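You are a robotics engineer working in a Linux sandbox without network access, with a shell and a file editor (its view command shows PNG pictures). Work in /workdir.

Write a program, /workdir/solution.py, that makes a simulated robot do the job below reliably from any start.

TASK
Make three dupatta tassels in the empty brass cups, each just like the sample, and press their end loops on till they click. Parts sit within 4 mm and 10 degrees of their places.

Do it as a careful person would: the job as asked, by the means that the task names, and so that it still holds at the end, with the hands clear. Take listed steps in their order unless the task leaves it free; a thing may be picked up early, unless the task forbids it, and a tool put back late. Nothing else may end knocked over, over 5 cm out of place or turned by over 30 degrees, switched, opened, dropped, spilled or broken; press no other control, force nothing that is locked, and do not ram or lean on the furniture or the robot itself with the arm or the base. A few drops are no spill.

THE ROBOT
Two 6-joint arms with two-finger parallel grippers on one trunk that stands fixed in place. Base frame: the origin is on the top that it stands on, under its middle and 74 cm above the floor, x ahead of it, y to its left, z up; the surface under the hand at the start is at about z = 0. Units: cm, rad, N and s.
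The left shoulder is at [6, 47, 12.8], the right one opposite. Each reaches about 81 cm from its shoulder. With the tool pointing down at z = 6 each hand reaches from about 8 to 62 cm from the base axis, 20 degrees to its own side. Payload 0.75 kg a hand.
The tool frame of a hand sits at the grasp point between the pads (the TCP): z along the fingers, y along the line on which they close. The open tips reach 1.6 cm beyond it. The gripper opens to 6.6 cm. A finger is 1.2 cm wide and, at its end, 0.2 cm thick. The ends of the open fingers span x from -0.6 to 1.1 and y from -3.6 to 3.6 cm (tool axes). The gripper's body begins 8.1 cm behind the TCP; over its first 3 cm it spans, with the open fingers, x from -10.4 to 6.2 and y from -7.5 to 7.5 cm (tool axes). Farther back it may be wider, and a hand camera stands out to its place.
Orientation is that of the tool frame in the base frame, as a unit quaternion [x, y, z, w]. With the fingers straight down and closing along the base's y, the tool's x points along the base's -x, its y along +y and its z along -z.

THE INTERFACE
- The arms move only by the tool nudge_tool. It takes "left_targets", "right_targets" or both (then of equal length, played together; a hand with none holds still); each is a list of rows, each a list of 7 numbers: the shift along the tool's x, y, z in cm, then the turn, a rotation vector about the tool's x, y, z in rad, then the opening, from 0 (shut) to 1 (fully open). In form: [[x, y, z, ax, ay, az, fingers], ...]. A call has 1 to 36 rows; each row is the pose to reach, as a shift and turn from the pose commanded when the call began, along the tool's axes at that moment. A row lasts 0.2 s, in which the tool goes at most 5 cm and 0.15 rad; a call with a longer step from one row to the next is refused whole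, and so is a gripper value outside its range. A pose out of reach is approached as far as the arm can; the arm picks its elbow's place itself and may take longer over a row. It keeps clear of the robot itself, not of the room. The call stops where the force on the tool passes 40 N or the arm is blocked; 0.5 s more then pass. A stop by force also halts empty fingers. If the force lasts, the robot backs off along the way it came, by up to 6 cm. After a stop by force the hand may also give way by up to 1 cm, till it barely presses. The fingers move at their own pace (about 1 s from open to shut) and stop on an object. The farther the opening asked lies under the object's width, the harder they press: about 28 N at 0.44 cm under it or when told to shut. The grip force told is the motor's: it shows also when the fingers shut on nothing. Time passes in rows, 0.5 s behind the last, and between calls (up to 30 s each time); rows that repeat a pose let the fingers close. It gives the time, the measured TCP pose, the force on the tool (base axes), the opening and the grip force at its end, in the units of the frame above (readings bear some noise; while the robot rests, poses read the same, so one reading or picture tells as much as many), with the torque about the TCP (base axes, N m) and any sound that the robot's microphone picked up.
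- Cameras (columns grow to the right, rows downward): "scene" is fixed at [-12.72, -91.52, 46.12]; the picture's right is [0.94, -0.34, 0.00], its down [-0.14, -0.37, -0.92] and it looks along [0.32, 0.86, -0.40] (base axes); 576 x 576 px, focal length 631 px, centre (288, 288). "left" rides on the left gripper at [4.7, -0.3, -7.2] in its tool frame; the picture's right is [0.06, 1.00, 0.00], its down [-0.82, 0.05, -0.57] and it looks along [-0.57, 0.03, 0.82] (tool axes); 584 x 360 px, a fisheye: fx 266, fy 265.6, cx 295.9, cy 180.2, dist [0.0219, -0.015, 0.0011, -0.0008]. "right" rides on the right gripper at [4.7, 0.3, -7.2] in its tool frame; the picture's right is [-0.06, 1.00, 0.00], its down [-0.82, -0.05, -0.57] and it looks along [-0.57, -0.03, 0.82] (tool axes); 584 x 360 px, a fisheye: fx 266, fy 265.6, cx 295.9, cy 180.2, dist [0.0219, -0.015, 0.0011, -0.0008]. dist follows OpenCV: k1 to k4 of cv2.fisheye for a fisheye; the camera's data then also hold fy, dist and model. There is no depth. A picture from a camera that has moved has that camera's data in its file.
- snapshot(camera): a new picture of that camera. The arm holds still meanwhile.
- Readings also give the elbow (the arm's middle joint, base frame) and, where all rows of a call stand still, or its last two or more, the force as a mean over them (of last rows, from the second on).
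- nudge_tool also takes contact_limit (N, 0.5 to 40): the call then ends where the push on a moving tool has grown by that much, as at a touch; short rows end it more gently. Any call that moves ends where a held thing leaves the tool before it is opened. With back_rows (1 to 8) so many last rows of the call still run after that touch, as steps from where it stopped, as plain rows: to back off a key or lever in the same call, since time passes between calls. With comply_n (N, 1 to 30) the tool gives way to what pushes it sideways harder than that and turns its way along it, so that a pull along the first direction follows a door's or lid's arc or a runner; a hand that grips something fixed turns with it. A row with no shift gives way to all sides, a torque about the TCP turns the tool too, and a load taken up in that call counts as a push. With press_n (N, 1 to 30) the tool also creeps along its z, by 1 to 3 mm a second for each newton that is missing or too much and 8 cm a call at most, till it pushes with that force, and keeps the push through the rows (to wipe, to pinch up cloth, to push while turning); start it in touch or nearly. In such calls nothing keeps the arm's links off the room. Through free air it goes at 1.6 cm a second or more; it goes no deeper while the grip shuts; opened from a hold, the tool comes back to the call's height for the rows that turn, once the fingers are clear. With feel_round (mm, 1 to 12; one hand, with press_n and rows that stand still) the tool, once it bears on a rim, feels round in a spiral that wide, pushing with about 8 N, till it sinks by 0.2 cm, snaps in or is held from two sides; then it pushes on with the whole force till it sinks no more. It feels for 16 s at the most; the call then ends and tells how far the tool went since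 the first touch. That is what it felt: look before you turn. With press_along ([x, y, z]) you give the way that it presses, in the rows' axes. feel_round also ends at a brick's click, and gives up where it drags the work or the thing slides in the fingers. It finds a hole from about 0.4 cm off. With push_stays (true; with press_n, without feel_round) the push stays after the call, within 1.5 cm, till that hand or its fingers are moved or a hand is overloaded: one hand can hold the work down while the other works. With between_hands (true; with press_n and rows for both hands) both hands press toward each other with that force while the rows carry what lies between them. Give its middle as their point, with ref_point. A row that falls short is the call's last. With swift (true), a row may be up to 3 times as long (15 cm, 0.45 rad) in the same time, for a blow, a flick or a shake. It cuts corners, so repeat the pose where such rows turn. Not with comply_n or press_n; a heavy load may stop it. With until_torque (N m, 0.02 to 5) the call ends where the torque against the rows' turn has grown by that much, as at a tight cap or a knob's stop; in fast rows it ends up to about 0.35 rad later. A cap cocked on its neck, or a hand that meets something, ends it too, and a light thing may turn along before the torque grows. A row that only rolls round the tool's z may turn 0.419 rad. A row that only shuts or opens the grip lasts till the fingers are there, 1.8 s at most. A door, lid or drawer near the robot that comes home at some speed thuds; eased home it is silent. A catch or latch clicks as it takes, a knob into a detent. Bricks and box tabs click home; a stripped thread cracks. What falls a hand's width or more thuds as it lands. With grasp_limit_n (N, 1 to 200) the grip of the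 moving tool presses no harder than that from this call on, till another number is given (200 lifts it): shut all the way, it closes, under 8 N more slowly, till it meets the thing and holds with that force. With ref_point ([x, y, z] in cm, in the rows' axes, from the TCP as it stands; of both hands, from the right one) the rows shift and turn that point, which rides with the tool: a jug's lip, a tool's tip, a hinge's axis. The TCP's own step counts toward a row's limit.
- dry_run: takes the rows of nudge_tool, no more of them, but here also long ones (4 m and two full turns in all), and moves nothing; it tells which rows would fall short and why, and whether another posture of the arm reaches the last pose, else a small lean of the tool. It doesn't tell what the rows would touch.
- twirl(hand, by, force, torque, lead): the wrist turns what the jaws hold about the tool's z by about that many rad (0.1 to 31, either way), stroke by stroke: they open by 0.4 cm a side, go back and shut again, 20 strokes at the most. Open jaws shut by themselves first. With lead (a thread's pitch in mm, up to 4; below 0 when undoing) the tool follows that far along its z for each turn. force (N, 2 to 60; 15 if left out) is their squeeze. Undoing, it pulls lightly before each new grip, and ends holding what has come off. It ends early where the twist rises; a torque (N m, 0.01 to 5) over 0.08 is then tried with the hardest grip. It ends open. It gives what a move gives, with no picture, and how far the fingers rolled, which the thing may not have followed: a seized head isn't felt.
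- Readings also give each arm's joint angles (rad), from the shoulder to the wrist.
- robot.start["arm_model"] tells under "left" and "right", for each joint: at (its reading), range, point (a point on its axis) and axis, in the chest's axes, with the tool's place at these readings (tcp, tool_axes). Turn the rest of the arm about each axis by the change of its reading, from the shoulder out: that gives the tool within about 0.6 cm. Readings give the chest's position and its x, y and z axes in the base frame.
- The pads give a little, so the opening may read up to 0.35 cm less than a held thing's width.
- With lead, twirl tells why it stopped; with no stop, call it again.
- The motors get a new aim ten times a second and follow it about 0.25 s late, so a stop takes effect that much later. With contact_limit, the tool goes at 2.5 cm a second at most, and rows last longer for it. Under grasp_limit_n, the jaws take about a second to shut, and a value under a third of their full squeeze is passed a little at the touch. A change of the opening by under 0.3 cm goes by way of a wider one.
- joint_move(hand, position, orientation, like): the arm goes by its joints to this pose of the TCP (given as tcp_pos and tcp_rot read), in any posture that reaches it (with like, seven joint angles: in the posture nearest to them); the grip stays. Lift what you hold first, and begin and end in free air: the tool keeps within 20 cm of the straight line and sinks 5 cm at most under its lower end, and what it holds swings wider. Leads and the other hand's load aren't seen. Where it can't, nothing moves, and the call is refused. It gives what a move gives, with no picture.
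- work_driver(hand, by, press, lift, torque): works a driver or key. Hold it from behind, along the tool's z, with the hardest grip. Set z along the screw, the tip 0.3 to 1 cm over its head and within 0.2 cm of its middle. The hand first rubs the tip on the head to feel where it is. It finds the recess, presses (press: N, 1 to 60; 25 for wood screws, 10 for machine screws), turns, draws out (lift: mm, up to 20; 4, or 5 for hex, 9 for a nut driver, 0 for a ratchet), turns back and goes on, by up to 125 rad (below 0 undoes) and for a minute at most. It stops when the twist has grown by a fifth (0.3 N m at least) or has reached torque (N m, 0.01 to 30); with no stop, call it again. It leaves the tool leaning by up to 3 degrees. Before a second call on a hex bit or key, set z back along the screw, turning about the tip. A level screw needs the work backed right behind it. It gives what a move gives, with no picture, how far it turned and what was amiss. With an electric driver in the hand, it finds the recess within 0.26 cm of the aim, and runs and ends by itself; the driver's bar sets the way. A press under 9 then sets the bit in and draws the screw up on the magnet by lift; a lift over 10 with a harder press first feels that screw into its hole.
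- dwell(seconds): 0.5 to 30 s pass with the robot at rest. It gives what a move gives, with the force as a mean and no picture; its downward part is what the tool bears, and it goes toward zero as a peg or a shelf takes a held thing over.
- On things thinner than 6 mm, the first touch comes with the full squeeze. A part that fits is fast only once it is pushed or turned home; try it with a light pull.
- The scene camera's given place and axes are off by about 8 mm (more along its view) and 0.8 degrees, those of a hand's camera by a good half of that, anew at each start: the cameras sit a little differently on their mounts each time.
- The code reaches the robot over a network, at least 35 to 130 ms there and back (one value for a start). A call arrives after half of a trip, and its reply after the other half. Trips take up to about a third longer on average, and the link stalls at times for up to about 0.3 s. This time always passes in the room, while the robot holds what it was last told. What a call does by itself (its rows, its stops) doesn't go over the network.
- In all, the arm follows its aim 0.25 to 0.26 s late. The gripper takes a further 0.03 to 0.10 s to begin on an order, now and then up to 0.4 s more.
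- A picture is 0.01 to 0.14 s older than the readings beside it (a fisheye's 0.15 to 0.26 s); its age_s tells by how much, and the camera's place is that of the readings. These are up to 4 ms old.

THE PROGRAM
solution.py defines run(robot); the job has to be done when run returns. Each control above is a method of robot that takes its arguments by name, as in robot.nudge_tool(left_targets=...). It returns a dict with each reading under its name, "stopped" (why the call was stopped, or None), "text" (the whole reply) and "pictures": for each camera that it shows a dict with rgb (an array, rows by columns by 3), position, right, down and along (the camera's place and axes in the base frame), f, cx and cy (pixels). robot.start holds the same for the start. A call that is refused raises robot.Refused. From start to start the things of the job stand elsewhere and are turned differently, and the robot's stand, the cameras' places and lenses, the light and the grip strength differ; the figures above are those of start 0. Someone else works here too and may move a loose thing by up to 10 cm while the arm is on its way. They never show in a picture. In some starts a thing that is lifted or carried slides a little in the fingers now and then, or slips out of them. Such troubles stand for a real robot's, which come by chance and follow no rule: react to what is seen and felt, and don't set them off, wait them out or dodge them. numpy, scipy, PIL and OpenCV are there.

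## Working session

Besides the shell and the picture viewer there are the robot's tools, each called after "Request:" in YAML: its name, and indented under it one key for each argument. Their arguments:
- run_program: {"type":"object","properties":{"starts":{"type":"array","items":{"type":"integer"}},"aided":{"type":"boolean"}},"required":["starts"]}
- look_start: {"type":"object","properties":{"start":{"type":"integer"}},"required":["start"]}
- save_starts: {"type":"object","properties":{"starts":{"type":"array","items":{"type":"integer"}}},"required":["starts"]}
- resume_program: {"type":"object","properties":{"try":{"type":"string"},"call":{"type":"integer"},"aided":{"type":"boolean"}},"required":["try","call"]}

Start 0 reads:
time_s: 0.0
left_tcp_pos: [39.53, 46.96, 20.44]
left_tcp_rot: [0.001, 1.0, 0.002, -0.004]
left_force: [-0.2, 0.2, -0.2]
left_moment: [-0.02, -0.01, 0.01]
left_grip_width: 6.6
left_finger_force: 0.1
left_joint angles: [0.003, -0.07, 0.0, 1.731, -0.003, 1.491, 0.002]
left_elbow: [9.92, 46.95, 42.93]
right_tcp_pos: [28.7, -30.45, 31.8]
right_tcp_rot: [-0.001, 1.0, -0.003, -0.004]
right_force: [0.1, -0.7, -0.7]
right_moment: [0.02, -0.02, -0.03]
right_grip_width: 6.61
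right_finger_force: 0.1
right_joint angles: [0.628, -0.213, 0.0, 1.501, 0.002, 1.864, 0.627]
right_elbow: [5.38, -47.35, 43.36]
chest position: [0.01, -0.01, 12.8]
chest axes: [[1.0, 0.0, 0.0], [0.0, 1.0, 0.0], [0.0, 0.0, 1.0]]
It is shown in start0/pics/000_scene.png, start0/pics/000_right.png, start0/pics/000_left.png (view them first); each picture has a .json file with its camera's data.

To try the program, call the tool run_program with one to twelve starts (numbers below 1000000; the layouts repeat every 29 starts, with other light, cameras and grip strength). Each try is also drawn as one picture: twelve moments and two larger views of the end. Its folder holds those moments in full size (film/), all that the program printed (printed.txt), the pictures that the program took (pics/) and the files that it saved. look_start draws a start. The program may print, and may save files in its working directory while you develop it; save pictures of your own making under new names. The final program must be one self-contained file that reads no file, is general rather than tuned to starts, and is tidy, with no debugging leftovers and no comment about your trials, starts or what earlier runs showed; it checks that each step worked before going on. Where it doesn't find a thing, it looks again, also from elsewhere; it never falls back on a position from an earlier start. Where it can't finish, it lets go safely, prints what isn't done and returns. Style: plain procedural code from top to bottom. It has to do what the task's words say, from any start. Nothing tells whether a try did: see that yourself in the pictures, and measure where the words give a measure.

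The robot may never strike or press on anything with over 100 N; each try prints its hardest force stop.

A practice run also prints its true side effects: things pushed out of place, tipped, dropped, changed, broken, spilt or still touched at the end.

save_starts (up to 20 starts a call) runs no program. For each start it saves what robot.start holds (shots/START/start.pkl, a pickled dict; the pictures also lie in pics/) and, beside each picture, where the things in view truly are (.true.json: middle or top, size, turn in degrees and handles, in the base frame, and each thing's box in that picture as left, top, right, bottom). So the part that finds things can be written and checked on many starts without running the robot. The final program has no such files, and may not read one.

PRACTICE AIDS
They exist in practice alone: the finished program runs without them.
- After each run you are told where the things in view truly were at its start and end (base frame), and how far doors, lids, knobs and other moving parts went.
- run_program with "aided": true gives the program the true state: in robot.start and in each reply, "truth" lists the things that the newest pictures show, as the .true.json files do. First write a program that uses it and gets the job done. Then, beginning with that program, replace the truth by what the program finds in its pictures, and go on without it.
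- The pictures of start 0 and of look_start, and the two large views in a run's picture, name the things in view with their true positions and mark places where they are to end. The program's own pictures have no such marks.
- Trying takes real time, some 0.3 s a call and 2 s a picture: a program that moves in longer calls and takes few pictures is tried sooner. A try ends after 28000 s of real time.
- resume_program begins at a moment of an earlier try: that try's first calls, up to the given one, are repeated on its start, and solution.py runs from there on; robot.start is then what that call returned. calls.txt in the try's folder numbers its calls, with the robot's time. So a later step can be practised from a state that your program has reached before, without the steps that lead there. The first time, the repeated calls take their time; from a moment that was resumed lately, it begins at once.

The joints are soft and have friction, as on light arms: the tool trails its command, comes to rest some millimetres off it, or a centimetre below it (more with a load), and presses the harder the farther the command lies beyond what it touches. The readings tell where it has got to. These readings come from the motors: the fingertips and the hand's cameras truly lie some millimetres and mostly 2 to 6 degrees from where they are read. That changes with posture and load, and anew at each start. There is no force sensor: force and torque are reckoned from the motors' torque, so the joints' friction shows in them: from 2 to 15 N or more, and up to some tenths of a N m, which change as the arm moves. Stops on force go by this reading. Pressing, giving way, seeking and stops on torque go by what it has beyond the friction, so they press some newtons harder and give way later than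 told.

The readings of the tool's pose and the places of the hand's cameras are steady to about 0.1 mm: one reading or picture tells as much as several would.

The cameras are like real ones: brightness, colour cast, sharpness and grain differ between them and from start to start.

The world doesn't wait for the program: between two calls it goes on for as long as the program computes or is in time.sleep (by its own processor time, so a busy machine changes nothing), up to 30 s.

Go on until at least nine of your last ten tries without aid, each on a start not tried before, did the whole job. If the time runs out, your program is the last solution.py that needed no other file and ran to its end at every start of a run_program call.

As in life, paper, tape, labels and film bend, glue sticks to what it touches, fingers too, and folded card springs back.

```bash
cd /workdir; ls -laR . | head -50; cat start0/pics/*.json; nproc; free -g; python3 -c "import cv2, scipy, numpy; print(cv2.__version__, scipy.__version__, numpy.__version__)"
```

```text
.:
total 16
drwxr-xr-x  4 agent agent 4096 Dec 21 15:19 .
drwxr-xr-x 22 root  root  4096 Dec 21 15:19 ..
drwxr-xr-x  2 agent agent 4096 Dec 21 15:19 pics
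drwxr-xr-x  3 agent agent 4096 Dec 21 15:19 start0

./pics:
total 8
drwxr-xr-x 2 agent agent 4096 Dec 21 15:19 .
drwxr-xr-x 4 agent agent 4096 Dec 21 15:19 ..

./start0:
total 12
drwxr-xr-x 3 agent agent 4096 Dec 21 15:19 .
drwxr-xr-x 4 agent agent 4096 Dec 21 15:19 ..
drwxr-xr-x 2 agent agent 4096 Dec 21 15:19 pics

./start0/pics:
total 932
drwxr-xr-x 2 agent agent   4096 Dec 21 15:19 .
drwxr-xr-x 3 agent agent   4096 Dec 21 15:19 ..
-rw-r--r-- 1 agent agent    269 Jan  1  1970 000_left.json
-rw-r--r-- 1 agent agent 219702 Jan  1  1970 000_left.png
-rw-r--r-- 1 agent agent    272 Jan  1  1970 000_right.json
-rw-r--r-- 1 agent agent 262970 Jan  1  1970 000_right.png
-rw-r--r-- 1 agent agent    195 Jan  1  1970 000_scene.json
-rw-r--r-- 1 agent agent 443265 Jan  1  1970 000_scene.png
{"position": [34.87, 46.66, 27.65], "right": [-0.059, 0.9983, 0.0034], "down": [0.822, 0.0468, 0.5675], "along": [0.5664, 0.0363, -0.8234], "f": 266.0, "cx": 295.9, "cy": 180.2, "fy": 265.6, "dist": [0.0219, -0.015, 0.0011, -0.0008], "model": "fisheye", "age_s": 0.228}{"position": [24.03, -30.21, 38.96], "right": [0.0576, 0.9983, -0.006], "down": [0.8215, -0.044, 0.5684], "along": [0.5672, -0.0376, -0.8227], "f": 266.0, "cx": 295.9, "cy": 180.2, "fy": 265.6, "dist": [0.0219, -0.015, 0.0011, -0.0008], "model": "fisheye", "age_s": 0.191}{"position": [-12.72, -91.52, 46.12], "right": [0.939, -0.3438, 0.0], "down": [-0.1365, -0.3728, -0.9178], "along": [0.3156, 0.8619, -0.397], "f": 630.6, "cx": 288.0, "cy": 288.0, "age_s": 0.073}2
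               total        used        free      shared  buff/cache   available
Mem:               3           0           3           0           0           3
Swap:              0           0           0
4.12.0 1.16.1 2.3.5
```

View /workdir/start0/pics/000_scene.png

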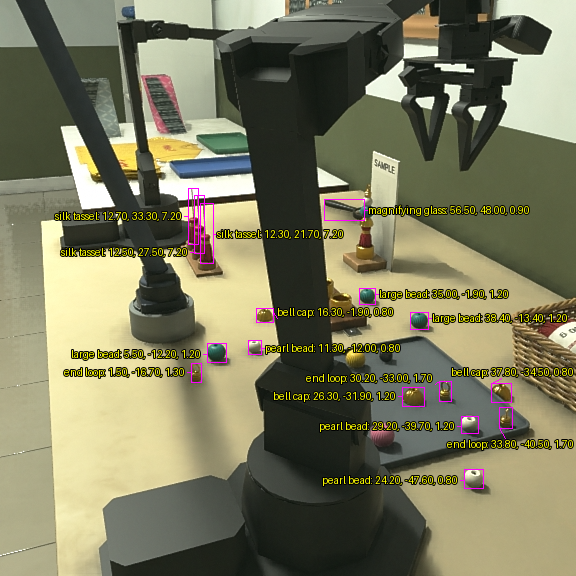

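View /workdir/start0/pics/000_right.png

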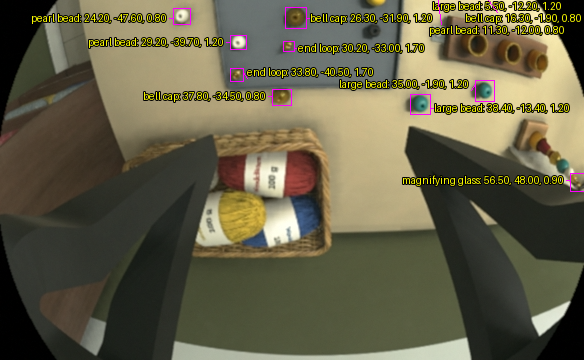

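View /workdir/start0/pics/000_left.png

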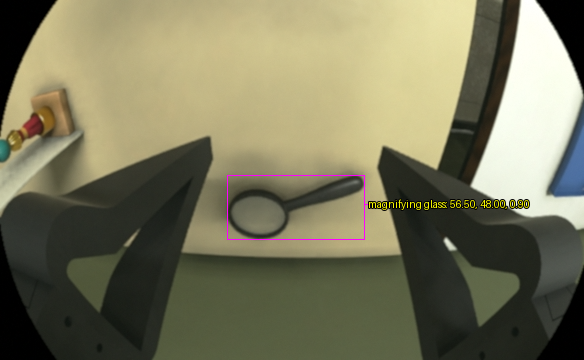

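Request:
save_starts:
  starts: [0,1,2,3,4,5,6,7,8,9,10,11,12,13,14,15,16,17,18,19]

```text
shots/0: start.pkl, pics/000_scene.true.json, pics/000_right.true.json, pics/000_left.true.json
shots/1: start.pkl, pics/000_scene.true.json, pics/000_right.true.json, pics/000_left.true.json
shots/2: start.pkl, pics/000_scene.true.json, pics/000_right.true.json, pics/000_left.true.json
shots/3: start.pkl, pics/000_scene.true.json, pics/000_right.true.json, pics/000_left.true.json
shots/4: start.pkl, pics/000_scene.true.json, pics/000_right.true.json, pics/000_left.true.json
shots/5: start.pkl, pics/000_scene.true.json, pics/000_right.true.json, pics/000_left.true.json
shots/6: start.pkl, pics/000_scene.true.json, pics/000_right.true.json, pics/000_left.true.json
shots/7: start.pkl, pics/000_scene.true.json, pics/000_right.true.json, pics/000_left.true.json
shots/8: start.pkl, pics/000_scene.true.json, pics/000_right.true.json, pics/000_left.true.json
shots/9: start.pkl, pics/000_scene.true.json, pics/000_right.true.json, pics/000_left.true.json
shots/10: start.pkl, pics/000_scene.true.json, pics/000_right.true.json, pics/000_left.true.json
shots/11: start.pkl, pics/000_scene.true.json, pics/000_right.true.json, pics/000_left.true.json
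shots/12: start.pkl, pics/000_scene.true.json, pics/000_right.true.json, pics/000_left.true.json
shots/13: start.pkl, pics/000_scene.true.json, pics/000_right.true.json, pics/000_left.true.json
shots/14: start.pkl, pics/000_scene.true.json, pics/000_right.true.json, pics/000_left.true.json
shots/15: start.pkl, pics/000_scene.true.json, pics/000_right.true.json, pics/000_left.true.json
shots/16: start.pkl, pics/000_scene.true.json, pics/000_right.true.json, pics/000_left.true.json
shots/17: start.pkl, pics/000_scene.true.json, pics/000_right.true.json, pics/000_left.true.json
shots/18: start.pkl, pics/000_scene.true.json, pics/000_right.true.json, pics/000_left.true.json
shots/19: start.pkl, pics/000_scene.true.json, pics/000_right.true.json, pics/000_left.true.json
```

Request:
save_starts:
  starts: [20,21,22,23,24,25,26,27,28]

```text
shots/20: start.pkl, pics/000_scene.true.json, pics/000_right.true.json, pics/000_left.true.json
shots/21: start.pkl, pics/000_scene.true.json, pics/000_right.true.json, pics/000_left.true.json
shots/22: start.pkl, pics/000_scene.true.json, pics/000_right.true.json, pics/000_left.true.json
shots/23: start.pkl, pics/000_scene.true.json, pics/000_right.true.json, pics/000_left.true.json
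shots/24: start.pkl, pics/000_scene.true.json, pics/000_right.true.json, pics/000_left.true.json
shots/25: start.pkl, pics/000_scene.true.json, pics/000_right.true.json, pics/000_left.true.json
shots/26: start.pkl, pics/000_scene.true.json, pics/000_right.true.json, pics/000_left.true.json
shots/27: start.pkl, pics/000_scene.true.json, pics/000_right.true.json, pics/000_left.true.json
shots/28: start.pkl, pics/000_scene.true.json, pics/000_right.true.json, pics/000_left.true.json
```

```bash
cd /workdir; ls -R shots/0; cat shots/0/pics/000_scene.true.json; echo; cat shots/0/pics/000_right.true.json; echo; python3 -c "
import pickle
s=pickle.load(open('shots/0/start.pkl','rb'))
for k,v in s.items():
    if k!='pictures': print(k,':',v)
for k,v in s['pictures'].items():
    print(k,{a:b for a,b in v.items() if a!='rgb'})
"; pip list 2>/dev/null
```

```text
shots/0:
pics
start.pkl

shots/0/pics:
000_left.json
000_left.png
000_left.true.json
000_right.json
000_right.png
000_right.true.json
000_scene.json
000_scene.png
000_scene.true.json
{"time_s": 0.0, "things": [{"name": "silk tassel", "centre": [12.7, 33.3, 7.2], "size": [2.5, 2.5, 12.9], "yaw": -92.0, "tilt": 0, "foot_top_z": [0.8, 13.7], "box": [188, 188, 198, 244]}, {"name": "bell cap", "centre": [37.8, -34.5, 0.8], "size": [2.5, 2.5, 1.6], "yaw": 45.0, "tilt": 0, "foot_top_z": [0.0, 1.6], "box": [491, 383, 511, 402]}, {"name": "large bead", "centre": [5.5, -12.2, 1.2], "size": [2.6, 2.7, 2.3], "yaw": -20.0, "tilt": 0, "foot_top_z": [0.0, 2.3], "box": [207, 343, 226, 362]}, {"name": "pearl bead", "centre": [24.2, -47.6, 0.8], "size": [1.9, 2.0, 1.6], "yaw": 19.0, "tilt": 0, "foot_top_z": [0.0, 1.6], "box": [464, 469, 483, 488]}, {"name": "silk tassel", "centre": [12.5, 27.5, 7.2], "size": [2.5, 2.5, 12.9], "yaw": -92.0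, "tilt": 0, "foot_top_z": [0.8, 13.7], "box": [194, 195, 204, 253]}, {"name": "bell cap", "centre": [26.3, -31.9, 1.2], "size": [2.5, 2.5, 1.6], "yaw": 71.0, "tilt": 0, "foot_top_z": [0.4, 2.0], "box": [402, 387, 424, 406]}, {"name": "large bead", "centre": [38.4, -13.4, 1.2], "size": [2.6, 2.7, 2.3], "yaw": 138.0, "tilt": 0, "foot_top_z": [0.0, 2.3], "box": [410, 312, 428, 329]}, {"name": "pearl bead", "centre": [29.2, -39.7, 1.2], "size": [1.9, 2.0, 1.6], "yaw": -141.0, "tilt": 0, "foot_top_z": [0.4, 2.0], "box": [461, 416, 478, 433]}, {"name": "silk tassel", "centre": [12.3, 21.7, 7.2], "size": [2.5, 2.5, 12.9], "yaw": -92.0, "tilt": 0, "foot_top_z": [0.8, 13.7], "box": [200, 203, 213, 263]}, {"name": "bell cap", "centre": [16.3, -1.9, 0.8], "size": [2.5, 2.5, 1.6], "yaw": -82.0, "tilt": 0, "foot_top_z": [0.0, 1.6], "box": [256, 308, 273, 322]}, {"name": "large bead", "centre": [35.0, -1.9, 1.2], "size": [2.6, 2.7, 2.3], "yaw": -129.0, "tilt": 0, "foot_top_z": [0.0, 2.3], "box": [359, 288, 375, 304]}, {"name": "pearl bead", "centre": [11.3, -12.0, 0.8], "size": [1.9, 2.0, 1.6], "yaw": 1.0, "tilt": 0, "foot_top_z": [0.0, 1.6], "box": [248, 340, 261, 354]}, {"name": "end loop", "centre": [30.2, -33.0, 1.7], "size": [1.4, 1.3, 2.6], "yaw": -71.0, "tilt": 0, "foot_top_z": [0.4, 3.0], "box": [439, 381, 451, 401]}, {"name": "end loop", "centre": [33.8, -40.5, 1.7], "size": [1.4, 1.3, 2.6], "yaw": -132.0, "tilt": 0, "foot_top_z": [0.4, 3.0], "box": [499, 407, 512, 428]}, {"name": "end loop", "centre": [1.5, -16.7, 1.3], "size": [1.4, 1.3, 2.6], "yaw": 129.0, "tilt": 0, "foot_top_z": [0.0, 2.6], "box": [191, 363, 201, 382]}, {"name": "magnifying glass", "centre": [56.5, 48.0, 0.9], "size": [19.0, 8.3, 1.8], "yaw": -65.0, "tilt": 0, "foot_top_z": [0.0, 1.8], "handles": [[54.5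, 52.3, 0.9]], "box": [324, 199, 364, 220]}]}
{"time_s": 0.0, "things": [{"name": "silk tassel", "centre": [12.7, 33.3, 7.2], "size": [2.5, 2.5, 12.9], "yaw": -92.0, "tilt": 0, "foot_top_z": [0.8, 13.7]}, {"name": "bell cap", "centre": [37.8, -34.5, 0.8], "size": [2.5, 2.5, 1.6], "yaw": 45.0, "tilt": 0, "foot_top_z": [0.0, 1.6], "box": [272, 89, 291, 105]}, {"name": "large bead", "centre": [5.5, -12.2, 1.2], "size": [2.6, 2.7, 2.3], "yaw": -20.0, "tilt": 0, "foot_top_z": [0.0, 2.3], "box": [432, -101, 444, -95]}, {"name": "pearl bead", "centre": [24.2, -47.6, 0.8], "size": [1.9, 2.0, 1.6], "yaw": 19.0, "tilt": 0, "foot_top_z": [0.0, 1.6], "box": [173, 8, 190, 24]}, {"name": "silk tassel", "centre": [12.5, 27.5, 7.2], "size": [2.5, 2.5, 12.9], "yaw": -92.0, "tilt": 0, "foot_top_z": [0.8, 13.7]}, {"name": "bell cap", "centre": [26.3, -31.9, 1.2], "size": [2.5, 2.5, 1.6], "yaw": 71.0, "tilt": 0, "foot_top_z": [0.4, 2.0], "box": [285, 7, 306, 28]}, {"name": "large bead", "centre": [38.4, -13.4, 1.2], "size": [2.6, 2.7, 2.3], "yaw": 138.0, "tilt": 0, "foot_top_z": [0.0, 2.3], "box": [410, 94, 430, 114]}, {"name": "pearl bead", "centre": [29.2, -39.7, 1.2], "size": [1.9, 2.0, 1.6], "yaw": -141.0, "tilt": 0, "foot_top_z": [0.4, 2.0], "box": [230, 35, 246, 49]}, {"name": "silk tassel", "centre": [12.3, 21.7, 7.2], "size": [2.5, 2.5, 12.9], "yaw": -92.0, "tilt": 0, "foot_top_z": [0.8, 13.7]}, {"name": "bell cap", "centre": [16.3, -1.9, 0.8], "size": [2.5, 2.5, 1.6], "yaw": -82.0, "tilt": 0, "foot_top_z": [0.0, 1.6], "box": [483, -36, 512, -7]}, {"name": "large bead", "centre": [35.0, -1.9, 1.2], "size": [2.6, 2.7, 2.3], "yaw": -129.0, "tilt": 0, "foot_top_z": [0.0, 2.3], "box": [475, 80, 494, 101]}, {"name": "pearl bead", "centre": [11.3, -12.0, 0.8], "size": [1.9, 2.0, 1.6], "yaw":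 1.0, "tilt": 0, "foot_top_z": [0.0, 1.6], "box": [429, -81, 454, -61]}, {"name": "end loop", "centre": [30.2, -33.0, 1.7], "size": [1.4, 1.3, 2.6], "yaw": -71.0, "tilt": 0, "foot_top_z": [0.4, 3.0], "box": [283, 41, 294, 51]}, {"name": "end loop", "centre": [33.8, -40.5, 1.7], "size": [1.4, 1.3, 2.6], "yaw": -132.0, "tilt": 0, "foot_top_z": [0.4, 3.0], "box": [230, 68, 243, 81]}, {"name": "end loop", "centre": [1.5, -16.7, 1.3], "size": [1.4, 1.3, 2.6], "yaw": 129.0, "tilt": 0, "foot_top_z": [0.0, 2.6]}, {"name": "magnifying glass", "centre": [56.5, 48.0, 0.9], "size": [19.0, 8.3, 1.8], "yaw": -65.0, "tilt": 0, "foot_top_z": [0.0, 1.8], "handles": [[54.5, 52.3, 0.9]], "box": [570, 173, 599, 191]}]}
stopped : None
text : time_s: 0.0
left_tcp_pos: [39.53, 46.96, 20.44]
left_tcp_rot: [0.001, 1.0, 0.002, -0.004]
left_force: [-0.2, 0.2, -0.2]
left_moment: [-0.02, -0.01, 0.01]
left_grip_width: 6.6
left_finger_force: 0.1
left_joint angles: [0.003, -0.07, 0.0, 1.731, -0.003, 1.491, 0.002]
left_elbow: [9.92, 46.95, 42.93]
right_tcp_pos: [28.7, -30.45, 31.8]
right_tcp_rot: [-0.001, 1.0, -0.003, -0.004]
right_force: [0.1, -0.7, -0.7]
right_moment: [0.02, -0.02, -0.03]
right_grip_width: 6.61
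right_finger_force: 0.1
right_joint angles: [0.628, -0.213, 0.0, 1.501, 0.002, 1.864, 0.627]
right_elbow: [5.38, -47.35, 43.36]
chest position: [0.01, -0.01, 12.8]
chest axes: [[1.0, 0.0, 0.0], [0.0, 1.0, 0.0], [0.0, 0.0, 1.0]]
time_s : 0.0
left_tcp_pos : [39.53, 46.96, 20.44]
left_tcp_rot : [0.001, 1.0, 0.002, -0.004]
left_force : [-0.2, 0.2, -0.2]
left_moment : [-0.02, -0.01, 0.01]
left_grip_width : 6.6
left_finger_force : 0.1
left_joint angles : [0.003, -0.07, 0.0, 1.731, -0.003, 1.491, 0.002]
left_elbow : [9.92, 46.95, 42.93]
right_tcp_pos : [28.7, -30.45, 31.8]
right_tcp_rot : [-0.001, 1.0, -0.003, -0.004]
right_force : [0.1, -0.7, -0.7]
right_moment : [0.02, -0.02, -0.03]
right_grip_width : 6.61
right_finger_force : 0.1
right_joint angles : [0.628, -0.213, 0.0, 1.501, 0.002, 1.864, 0.627]
right_elbow : [5.38, -47.35, 43.36]
chest position : [0.01, -0.01, 12.8]
chest axes : [[1.0, 0.0, 0.0], [0.0, 1.0, 0.0], [0.0, 0.0, 1.0]]
arm_model : {'left': {'at': [0.00279, -0.06929, 0.0, 1.73084, -0.00314, 1.49051, 0.00105], 'range': [[-3.05433, 3.05433], [-1.81514, 1.22173], [0.0, 0.0], [0.03491, 3.10669], [-3.05433, 3.05433], [-1.8326, 2.19911], [-3.05433, 3.05433]], 'point': [[6.0, 47.0, -4.8], [6.0, 47.0, 0.0], [6.0, 47.0, 0.0], [9.86, 46.99, 30.34], [29.78, 46.93, 28.53], [39.74, 46.91, 27.63], [39.63, 46.94, 17.15]], 'axis': [[0.0, 0.0, -1.0], [0.0028, 1.0, 0.0], [0.0, 0.0, 0.0], [0.0028, 1.0, 0.0], [-0.9959, 0.0027, 0.0906], [0.003, 1.0, 0.0032], [0.0103, -0.0032, 0.9999]], 'slides': [False, False, False, False, False, False, False], 'tcp': [39.54, 46.97, 7.65], 'tool_axes': [[-1.0, 0.0012, 0.0095], [0.0013, 1.0, 0.0032], [-0.0095, 0.0032, -0.9999]]}, 'right': {'at': [0.62919, -0.21293, 0.0, 1.50081, 0.00209, 1.86454, 0.6271], 'range': [[-3.05433, 3.05433], [-1.81514, 1.22173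], [0.0, 0.0], [0.03491, 3.10669], [-3.05433, 3.05433], [-1.8326, 2.19911], [-3.05433, 3.05433]], 'point': [[6.0, -47.0, -4.8], [6.0, -47.0, 0.0], [6.0, -47.0, 0.0], [5.58, -47.3, 30.58], [21.11, -36.0, 36.17], [28.87, -30.35, 38.96], [28.77, -30.4, 28.48]], 'axis': [[0.0, 0.0, 1.0], [-0.5884, 0.8085, 0.0], [0.0, 0.0, 0.0], [-0.5884, 0.8085, 0.0], [0.7764, 0.5651, 0.2791], [-0.5889, 0.8082, 0.002], [-0.01, -0.0049, -0.9999]], 'slides': [False, False, False, False, False, False, False], 'tcp': [28.68, -30.45, 18.98], 'tool_axes': [[-1.0, -0.0018, 0.0092], [-0.0018, 1.0, -0.0048], [-0.0092, -0.0049, -0.9999]]}}
scene {'position': array([-12.72, -91.52,  46.12]), 'right': array([ 0.939 , -0.3438,  0.    ]), 'down': array([-0.1365, -0.3728, -0.9178]), 'along': array([ 0.3156,  0.8619, -0.397 ]), 'f': 630.6, 'cx': 288.0, 'cy': 288.0, 'age_s': 0.073}
right {'position': array([ 24.03, -30.21,  38.96]), 'right': array([ 0.0576,  0.9983, -0.006 ]), 'down': array([ 0.8215, -0.044 ,  0.5684]), 'along': array([ 0.5672, -0.0376, -0.8227]), 'f': 266.0, 'cx': 295.9, 'cy': 180.2, 'fy': 265.6, 'dist': array([ 0.0219, -0.015 ,  0.0011, -0.0008]), 'model': 'fisheye', 'age_s': 0.191}
left {'position': array([34.87, 46.66, 27.65]), 'right': array([-0.059 ,  0.9983,  0.0034]), 'down': array([0.822 , 0.0468, 0.5675]), 'along': array([ 0.5664,  0.0363, -0.8234]), 'f': 266.0, 'cx': 295.9, 'cy': 180.2, 'fy': 265.6, 'dist': array([ 0.0219, -0.015 ,  0.0011, -0.0008]), 'model': 'fisheye', 'age_s': 0.228}
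```

Request:
look_start:
  start: 1

```text
time_s: 0.0
left_tcp_pos: [29.07, 0.3, 22.62]
left_tcp_rot: [0.0, 1.0, 0.004, -0.002]
left_force: [0.5, -0.6, 0.3]
left_moment: [0.01, 0.02, -0.02]
left_grip_width: 6.57
left_finger_force: 0.1
left_joint angles: [1.112, 0.737, 0.0, 0.44, 0.0, 1.974, 1.112]
left_elbow: [16.88, 24.8, 31.07]
right_tcp_pos: [32.27, -26.63, 26.89]
right_tcp_rot: [-0.001, 1.0, -0.003, -0.003]
right_force: [-0.2, 0.4, -0.5]
right_moment: [0.02, -0.01, 0.02]
right_grip_width: 6.61
right_finger_force: 0.1
right_joint angles: [0.66, -0.075, 0.0, 1.524, 0.0, 1.705, 0.656]
right_elbow: [8.82, -44.59, 43.26]
chest position: [0.0, 0.01, 12.8]
chest axes: [[1.0, 0.0004, 0.0], [-0.0004, 1.0, 0.0], [0.0, 0.0, 1.0]]
pictures: runs/003_start1/pics/000_scene.png, runs/003_start1/pics/000_right.png, runs/003_start1/pics/000_left.png
```

```bash
cd /workdir; mkdir -p tmp; cat > tmp/mont.py <<'E'
import sys
from PIL import Image, ImageDraw
def mont(files,out,cols,scale=1,crop=None):
    ims=[Image.open(f).convert('RGB') for f in files]
    if crop: ims=[i.crop(crop) for i in ims]
    ims=[i.resize((int(i.width*scale),int(i.height*scale)),Image.LANCZOS) for i in ims]
    w=max(i.width for i in ims);h=max(i.height for i in ims)
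    rows=(len(ims)+cols-1)//cols
    M=Image.new('RGB',(w*cols,h*rows))
    for k,i in enumerate(ims):
        M.paste(i,((k%cols)*w,(k//cols)*h))
        ImageDraw.Draw(M).text(((k%cols)*w+3,(k//cols)*h+3),'/'.join(files[k].split('/')[-3::2]),fill=(255,255,0))
    M.save(out)
if __name__=='__main__':
    mont(sys.argv[4:],sys.argv[1],int(sys.argv[2]),float(sys.argv[3]))
E
python3 tmp/mont.py tmp/a.png 3 1 shots/{1,2,3,4,5,6}/pics/000_scene.png;  python3 tmp/mont.py tmp/b.png 3 1 shots/{7,8,9,10,11,12}/pics/000_scene.png
```

```text
(no output)
```

View /workdir/tmp/a.png

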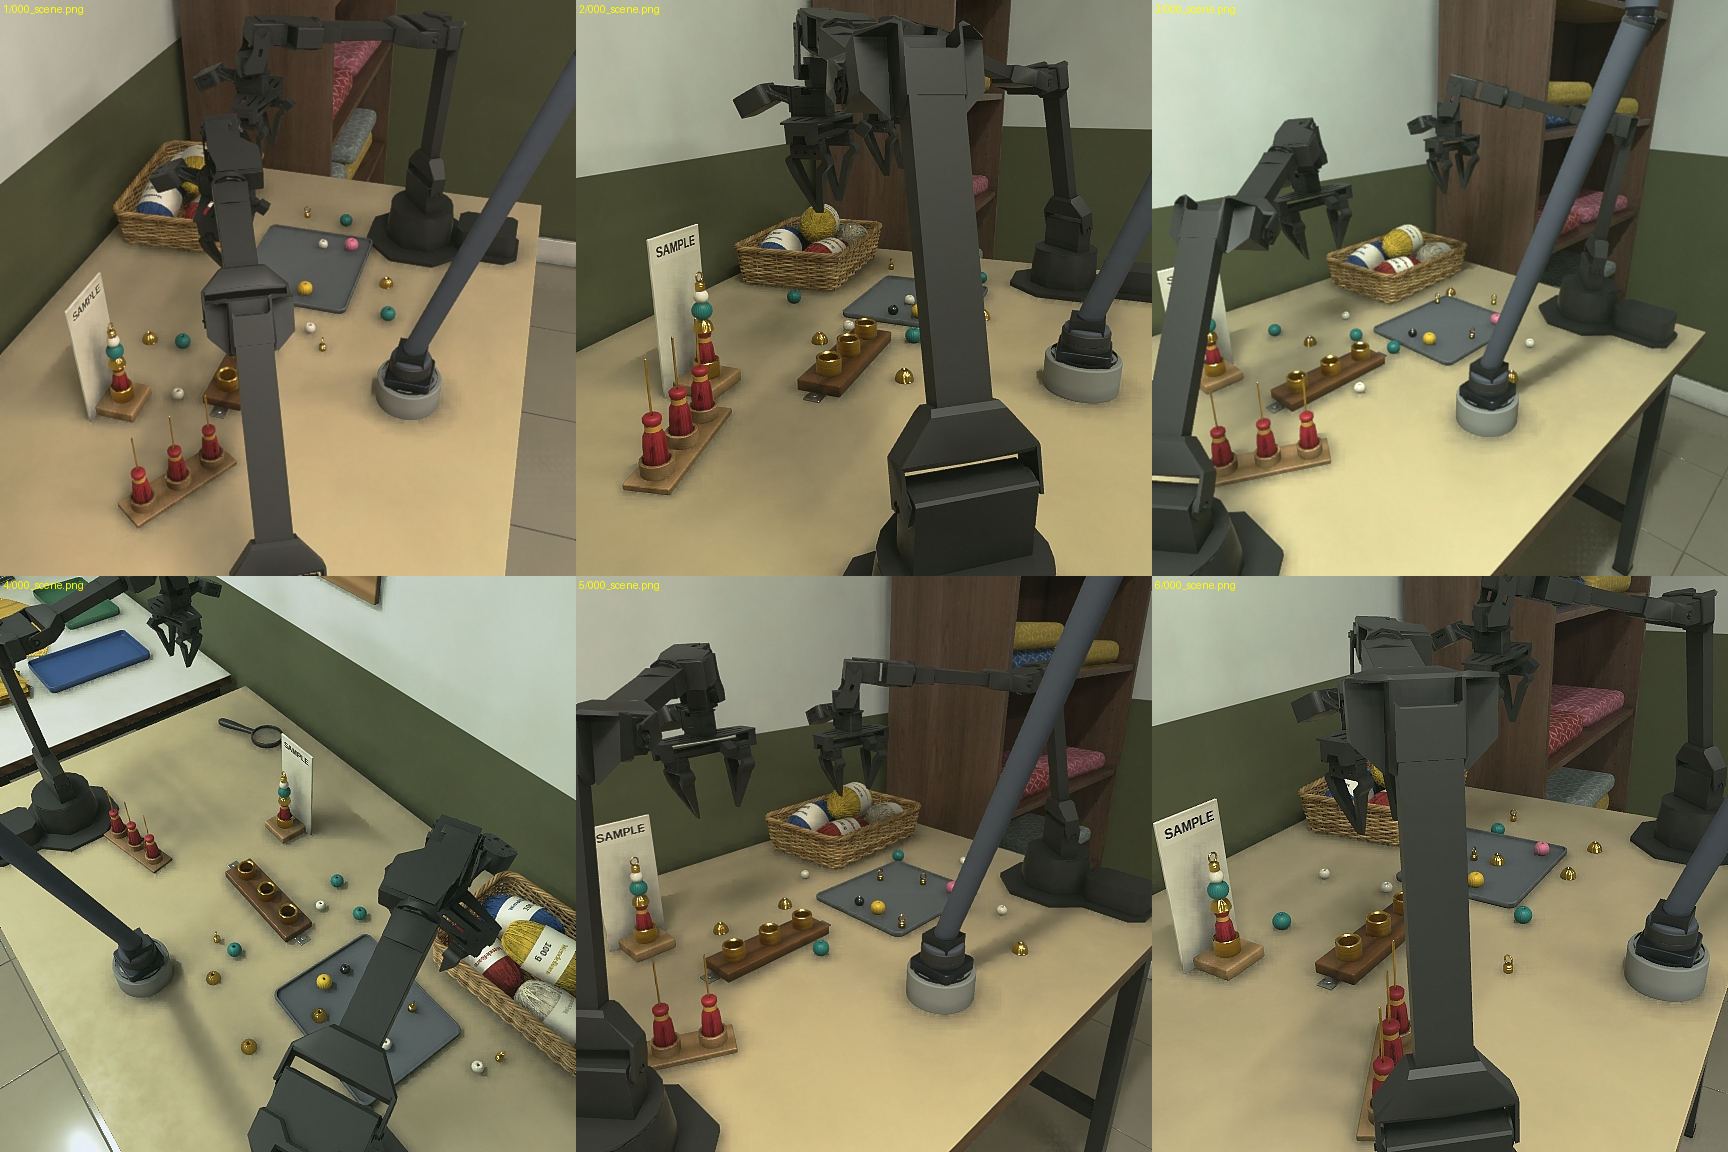

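View /workdir/tmp/b.png

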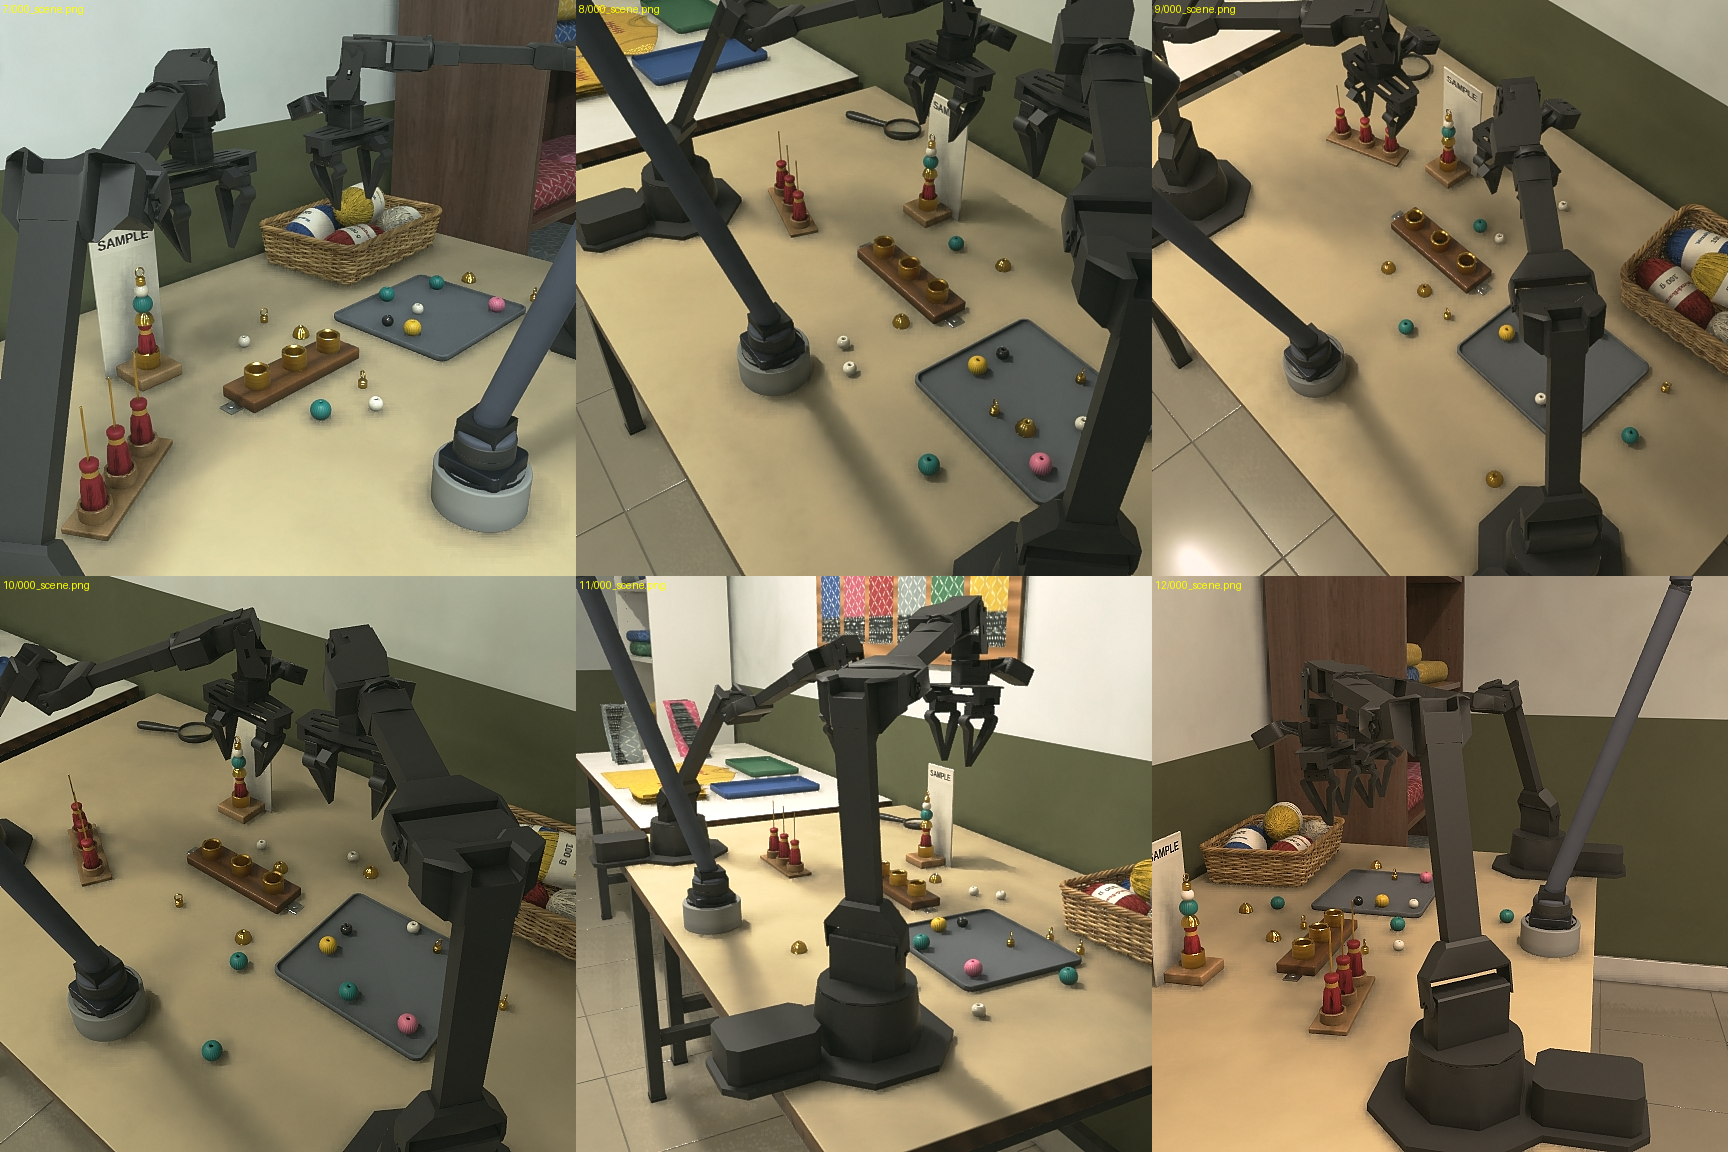

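```bash
cd /workdir; python3 tmp/mont.py tmp/a.png 4 0.8 shots/{13,14,15,16,17,18,19,20}/pics/000_scene.png;  python3 tmp/mont.py tmp/b.png 4 0.8 shots/{21,22,23,24,25,26,27,28}/pics/000_scene.png
cat > tmp/lay.py <<'E'
import json,glob,pickle,numpy as np
import cv2
img=np.full((1300,900,3),255,np.uint8)
col={'silk tassel':(0,0,255),'bell cap':(0,160,220),'large bead':(160,160,0),'pearl bead':(150,150,150),'end loop':(0,0,0)}
def P(x,y): return int((x+10)*10),int((65-y)*10)
for s in range(29):
    th={}
    for c in ['scene','left','right']:
        for t in json.load(open(f'shots/{s}/pics/000_{c}.true.json'))['things']:
            th[(t['name'],tuple(t['centre']))]=t
    st=pickle.load(open(f'shots/{s}/start.pkl','rb'))
    print(s,'L',st['left_tcp_pos'],'R',st['right_tcp_pos'],'cam',st['pictures']['scene']['position'], st['arm_model']['left']['point'][1], st['chest position'])
    for n in sorted(set(k[0] for k in th)):
        print('    ',n,[ (k[1]) for k in th if k[0]==n], set((tuple(th[k]['size']),th[k]['tilt']) for k in th if k[0]==n))
    for k in th:
        cv2.circle(img,P(*k[1][:2]),4,col.get(k[0],(255,0,255)),-1)
for x in range(-10,80,10): cv2.line(img,P(x,-65),P(x,65),(220,220,220)); cv2.putText(img,str(x),P(x,63),0,0.5,(0,0,0))
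for y in range(-60,70,10): cv2.line(img,P(-10,y),P(80,y),(220,220,220)); cv2.putText(img,str(y),P(-10,y),0,0.5,(0,0,0))
cv2.imwrite('tmp/lay.png',img)
E
python3 tmp/lay.py | head -90
```

```text
0 L [39.53, 46.96, 20.44] R [28.7, -30.45, 31.8] cam [-12.72 -91.52  46.12] [6.0, 47.0, 0.0] [0.01, -0.01, 12.8]
     bell cap [(37.8, -34.5, 0.8), (26.3, -31.9, 1.2), (16.3, -1.9, 0.8)] {((2.5, 2.5, 1.6), 0)}
     end loop [(30.2, -33.0, 1.7), (33.8, -40.5, 1.7), (1.5, -16.7, 1.3)] {((1.4, 1.3, 2.6), 0)}
     large bead [(5.5, -12.2, 1.2), (38.4, -13.4, 1.2), (35.0, -1.9, 1.2)] {((2.6, 2.7, 2.3), 0)}
     magnifying glass [(56.5, 48.0, 0.9)] {((19.0, 8.3, 1.8), 0)}
     pearl bead [(24.2, -47.6, 0.8), (29.2, -39.7, 1.2), (11.3, -12.0, 0.8)] {((1.9, 2.0, 1.6), 0)}
     silk tassel [(12.7, 33.3, 7.2), (12.5, 27.5, 7.2), (12.3, 21.7, 7.2)] {((2.5, 2.5, 12.9), 0)}
1 L [29.07, 0.3, 22.62] R [32.27, -26.63, 26.89] cam [-9.76 91.83 88.67] [6.0, 47.0, 0.0] [0.0, 0.01, 12.8]
     bell cap [(33.5, -13.7, 0.8), (9.2, -28.9, 0.8), (45.4, -1.5, 0.8)] {((2.5, 2.5, 1.6), 0)}
     end loop [(37.6, -25.4, 1.3), (30.4, -48.7, 1.3), (16.0, -7.5, 1.3)] {((1.4, 1.3, 2.6), 0)}
     large bead [(7.0, -18.9, 1.2), (21.7, -47.8, 1.2), (39.2, -1.6, 1.2)] {((2.6, 2.7, 2.3), 0)}
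     pearl bead [(19.3, -11.5, 0.8), (35.0, 10.2, 0.8), (23.9, -37.5, 1.2)] {((1.9, 2.0, 1.6), 0)}
     silk tassel [(30.8, 31.4, 7.2), (27.8, 26.4, 7.2), (24.7, 21.5, 7.2)] {((2.5, 2.5, 12.9), 0)}
     spare bead [(27.9, -21.6, 1.2)] {((1.9, 2.0, 1.6), 0)}
2 L [33.73, 11.04, 25.83] R [32.5, -14.13, 27.73] cam [-0.58 83.02 39.05] [6.0, 47.0, 0.0] [-0.01, -0.01, 12.8]
     bell cap [(23.1, 7.1, 0.8), (17.7, -21.5, 0.8), (40.0, -0.9, 0.8)] {((2.5, 2.5, 1.6), 0)}
     end loop [(32.6, -39.7, 1.3), (43.2, -45.3, 1.3), (23.6, -21.7, 1.7)] {((1.4, 1.3, 2.6), 0)}
     large bead [(52.9, -16.6, 1.2), (25.9, -6.5, 1.2), (22.3, -42.5, 1.2)] {((2.6, 2.7, 2.3), 0)}
     pearl bead [(37.7, -7.3, 0.8), (17.7, -1.8, 0.8), (31.8, -22.9, 1.2)] {((1.9, 2.0, 1.6), 0)}
     silk tassel [(40.0, 38.5, 7.2), (41.2, 32.8, 7.2), (42.4, 27.2, 7.2)] {((2.5, 2.5, 12.9), 0)}
     spare bead [(32.9, -16.6, 1.2)] {((1.9, 2.0, 1.6), 0)}
3 L [35.16, 4.54, 22.42] R [31.24, -27.88, 30.0] cam [-41.1   58.64  50.89] [6.0, 47.0, 0.0] [0.01, 0.03, 12.81]
     bell cap [(41.7, 4.4, 0.8), (3.5, -12.5, 0.8), (37.4, -35.2, 0.8)] {((2.5, 2.5, 1.6), 0)}
     end loop [(35.4, -28.0, 1.7), (25.6, -37.5, 1.3), (18.3, -19.6, 1.7)] {((1.4, 1.3, 2.6), 0)}
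     large bead [(26.5, -4.6, 1.2), (36.1, -3.1, 1.2), (50.3, 7.2, 1.2)] {((2.6, 2.7, 2.3), 0)}
     pearl bead [(7.6, -25.2, 0.8), (45.4, -7.8, 0.8), (20.8, 9.0, 0.8)] {((1.9, 2.0, 1.6), 0)}
     silk tassel [(19.4, 34.6, 7.2), (16.5, 29.6, 7.2), (13.5, 24.6, 7.2)] {((2.5, 2.5, 12.9), 0)}
     spare bead [(27.9, -11.6, 1.2)] {((1.9, 2.0, 1.6), 0)}
4 L [39.68, 47.03, 28.84] R [27.19, -37.89, 29.34] cam [-13.86 -63.53  95.56] [6.0, 47.0, 0.0] [-0.0, 0.0, 12.81]
     bell cap [(19.7, -26.1, 1.2), (9.4, -8.6, 0.8), (7.0, -23.2, 0.8)] {((2.5, 2.5, 1.6), 0)}
     end loop [(33.2, -34.8, 1.7), (38.4, -49.7, 1.3), (14.4, -2.0, 1.3)] {((1.4, 1.3, 2.6), 0)}
     large bead [(15.5, -6.3, 1.2), (39.5, -14.2, 1.2), (41.3, -5.2, 1.2)] {((2.6, 2.7, 2.3), 0)}
     pearl bead [(34.2, -48.6, 0.8), (34.9, -7.9, 0.8), (25.0, -36.9, 1.2)] {((1.9, 2.0, 1.6), 0)}
     silk tassel [(12.5, 34.7, 7.2), (13.7, 29.0, 7.2), (14.9, 23.3, 7.2)] {((2.5, 2.5, 12.9), 0)}
     spare bead [(19.1, -38.6, 1.6)] {((2.6, 2.7, 2.3), 0)}
5 L [32.02, 15.17, 25.88] R [32.35, -14.35, 22.59] cam [-41.28  60.63  51.43] [6.0, 47.0, 0.0] [-0.0, -0.01, 12.82]
     bell cap [(-2.4, -18.9, 0.8), (38.1, -1.7, 0.8), (38.7, 12.3, 0.8)] {((2.5, 2.5, 1.6), 0)}
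     end loop [(32.7, -22.8, 1.7), (25.1, -27.5, 1.7), (16.5, -10.7, 1.7)] {((1.4, 1.3, 2.6), 0)}
     large bead [(13.0, -24.8, 1.2), (20.6, 5.0, 1.2), (37.7, -34.3, 1.2)] {((2.6, 2.7, 2.3), 0)}
     pearl bead [(25.8, -43.0, 0.8), (45.2, -12.9, 0.8), (6.9, -28.2, 0.8)] {((1.9, 2.0, 1.6), 0)}
     silk tassel [(19.5, 39.9, 7.2), (16.8, 34.7, 7.2), (14.2, 29.5, 7.2)] {((2.5, 2.5, 12.9), 0)}
     spare bead [(27.9, -11.6, 1.2)] {((1.9, 2.0, 1.6), 0)}
6 L [31.68, 15.86, 22.68] R [31.38, -16.41, 27.26] cam [-12.24  79.38  52.39] [6.0, 47.0, 0.0] [-0.0, 0.01, 12.78]
     bell cap [(33.8, -21.5, 1.2), (21.2, -22.8, 0.8), (20.7, -35.5, 0.8)] {((2.5, 2.5, 1.6), 0)}
     end loop [(38.0, -20.7, 1.7), (39.9, -42.3, 1.3), (18.4, 8.0, 1.3)] {((1.4, 1.3, 2.6), 0)}
     large bead [(39.5, -33.8, 1.2), (52.5, 13.4, 1.2), (21.9, -5.1, 1.2)] {((2.6, 2.7, 2.3), 4), ((2.6, 2.7, 2.3), 0)}
     pearl bead [(45.3, -3.6, 0.8), (57.4, -2.9, 0.8), (32.8, -3.4, 0.8)] {((1.9, 2.0, 1.6), 0)}
     silk tassel [(18.1, 37.5, 7.2), (20.7, 32.3, 7.2), (23.4, 27.2, 7.2)] {((2.5, 2.5, 12.9), 0)}
     spare bead [(33.1, -11.6, 1.6)] {((2.6, 2.7, 2.3), 0)}
7 L [34.78, 6.68, 22.48] R [36.1, -21.06, 22.66] cam [-29.92  56.44  50.51] [6.0, 47.0, 0.0] [0.0, -0.0, 12.8]
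     bell cap [(34.3, -52.7, 0.8), (40.9, -14.9, 0.8)] {((2.5, 2.5, 1.6), 0)}
     end loop [(48.7, -14.3, 1.3), (21.2, -52.4, 1.3), (23.8, -9.5, 1.3)] {((1.4, 1.3, 2.6), 0)}
     large bead [(36.0, -44.7, 1.6), (22.8, 0.0, 1.2), (39.2, -34.4, 1.6)] {((2.6, 2.7, 2.3), 0)}
     pearl bead [(32.1, -33.6, 1.2), (19.0, -6.3, 0.8), (44.6, -6.3, 0.8)] {((1.9, 2.0, 1.6), 0)}
     silk tassel [(26.3, 30.1, 7.2), (29.3, 25.2, 7.2), (32.4, 20.3, 7.2)] {((2.5, 2.5, 12.9), 0)}
     spare bead [(32.9, -26.6, 1.2), (28.1, -26.6, 1.6)] {((1.9, 2.0, 1.6), 0), ((2.6, 2.7, 2.3), 0)}
8 L [34.59, 7.88, 24.65] R [29.42, -19.78, 31.0] cam [-28.23 -62.9   71.68] [6.0, 47.0, 0.0] [0.02, 0.02, 12.81]
     bell cap [(20.5, -2.3, 0.8), (21.3, -28.0, 1.2), (43.1, -0.8, 0.8)] {((2.5, 2.5, 1.6), 0)}
     end loop [(33.5, -26.2, 1.7), (30.7, -36.1, 1.7), (19.8, -23.7, 1.7)] {((1.4, 1.3, 2.6), 0)}
     large bead [(7.3, -25.6, 1.2), (19.3, -44.3, 1.2), (39.9, 7.8, 1.2)] {((2.6, 2.7, 2.3), 0)}
     pearl bead [(10.6, -1.5, 0.8), (27.5, -31.9, 1.2), (8.4, -6.3, 0.8)] {((1.9, 2.0, 1.6), 0)}
     silk tassel [(23.8, 40.0, 7.2), (22.4, 34.4, 7.2), (21.0, 28.8, 7.2)] {((2.5, 2.5, 12.9), 0)}
     spare bead [(27.9, -16.6, 1.2)] {((1.9, 2.0, 1.6), 0)}
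9 L [30.62, 17.86, 24.79] R [34.31, -8.96, 24.77] cam [-28.85 -61.68 113.27] [6.0, 47.0, 0.0] [0.01, -0.0, 12.81]
     bell cap [(8.5, -33.4, 0.8), (24.2, 0.1, 0.8), (22.8, 8.4, 0.8)] {((2.5, 2.5, 1.6), 0)}
     end loop [(39.9, -27.3, 1.7), (40.1, -41.3, 1.3), (23.5, -6.8, 1.3)] {((1.4, 1.3, 2.6), 0)}
     large bead [(28.9, -42.9, 1.2), (41.8, 3.9, 1.2), (16.4, -4.0, 1.2)] {((2.6, 2.7, 2.3), 0)}
     pearl bead [(57.4, -3.2, 0.8), (23.3, -29.1, 1.2), (42.5, -0.7, 0.8)] {((1.9, 2.0, 1.6), 0)}
     silk tassel [(38.3, 41.3, 7.2), (40.3, 35.9, 7.2), (42.3, 30.4, 7.2)] {((2.5, 2.5, 12.9), 0)}
     spare bead [(32.9, -16.6, 1.2)] {((1.9, 2.0, 1.6), 0)}
10 L [35.1, 5.04, 22.45] R [30.98, -17.1, 26.68] cam [-28.48 -54.46  72.34] [6.0, 47.0, 0.0] [-0.01, -0.0, 12.79]
     bell cap [(22.0, -4.8, 0.8), (47.6, -11.4, 0.8), (38.6, 1.6, 0.8)] {((2.5, 2.5, 1.6), 0)}
     end loop [(38.4, -29.5, 1.7), (35.2, -41.7, 1.3), (21.0, 8.5, 1.3)] {((1.4, 1.3, 2.6), 0)}
     large bead [(3.9, -15.9, 1.2), (22.8, -24.1, 1.6), (17.5, -8.1, 1.2)] {((2.6, 2.7, 2.3), 0)}
     pearl bead [(39.8, -24.4, 1.2), (41.0, 8.0, 0.8), (48.8, -6.7, 0.8)] {((1.9, 2.0, 1.6), 0)}
     silk tassel [(22.6, 36.0, 7.2), (19.9, 30.9, 7.2), (17.1, 25.8, 7.2)] {((2.5, 2.5, 12.9), 0)}
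     spare bead [(28.1, -16.6, 1.6)] {((2.6, 2.7, 2.3), 0)}
11 L [28.8, 3.55, 26.84] R [30.21, -28.93, 32.17] cam [ -32.04 -120.91   49.09] [6.0, 47.0, 0.0] [-0.0, -0.01, 12.8]
     bell cap [(30.2, -10.8, 0.8), (47.7, 2.4, 0.8), (9.0, -17.6, 0.8)] {((2.5, 2.5, 1.6), 0)}
     end loop [(47.8, -32.9, 1.3), (48.6, -39.1, 1.3), (40.0, -32.3, 1.7)] {((1.4, 1.3, 2.6), 0)}
     large bead [(39.6, -46.3, 1.2), (17.9, -36.4, 1.2), (26.6, -26.5, 1.6)] {((2.6, 2.7, 2.3), 0)}
     pearl bead [(53.1, -12.6, 0.8), (49.8, -8.2, 0.8), (22.3, -48.2, 0.8)] {((1.9, 2.0, 1.6), 0)}
     silk tassel [(23.6, 31.7, 7.2), (23.7, 25.9, 7.2), (23.8, 20.1, 7.2)] {((2.5, 2.5, 12.9), 0)}
     spare bead [(33.1, -21.6, 1.6)] {((2.6, 2.7, 2.3), 0)}
12 L [32.63, 13.8, 24.86] R [33.75, -10.65, 22.52] cam [ -5.55 117.21  48.35] [6.0, 47.0, 0.0] [0.02, 0.01, 12.79]
     bell cap [(42.4, -38.0, 0.8), (58.0, -4.2, 0.8), (46.9, 7.8, 0.8)] {((2.5, 2.5, 1.6), 0)}
     end loop [(43.8, 1.7, 1.3), (35.4, -28.9, 1.7), (29.7, 9.9, 1.3)] {((1.4, 1.3, 2.6), 0)}
     large bead [(52.8, -7.1, 1.2), (8.6, -9.9, 1.2), (27.1, -1.4, 1.2)] {((2.6, 2.7, 2.3), 0)}
     pearl bead [(19.8, -36.0, 0.8), (24.6, 7.4, 0.8), (27.0, -12.4, 1.2)] {((1.9, 2.0, 1.6), 0)}
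     silk tassel [(26.4, 34.0, 7.2), (26.8, 28.2, 7.2), (27.2, 22.4, 7.2)] {((2.5, 2.5, 12.9), 0)}Exception ignored on flushing sys.stdout:
BrokenPipeError: [Errno 32] Broken pipe
```

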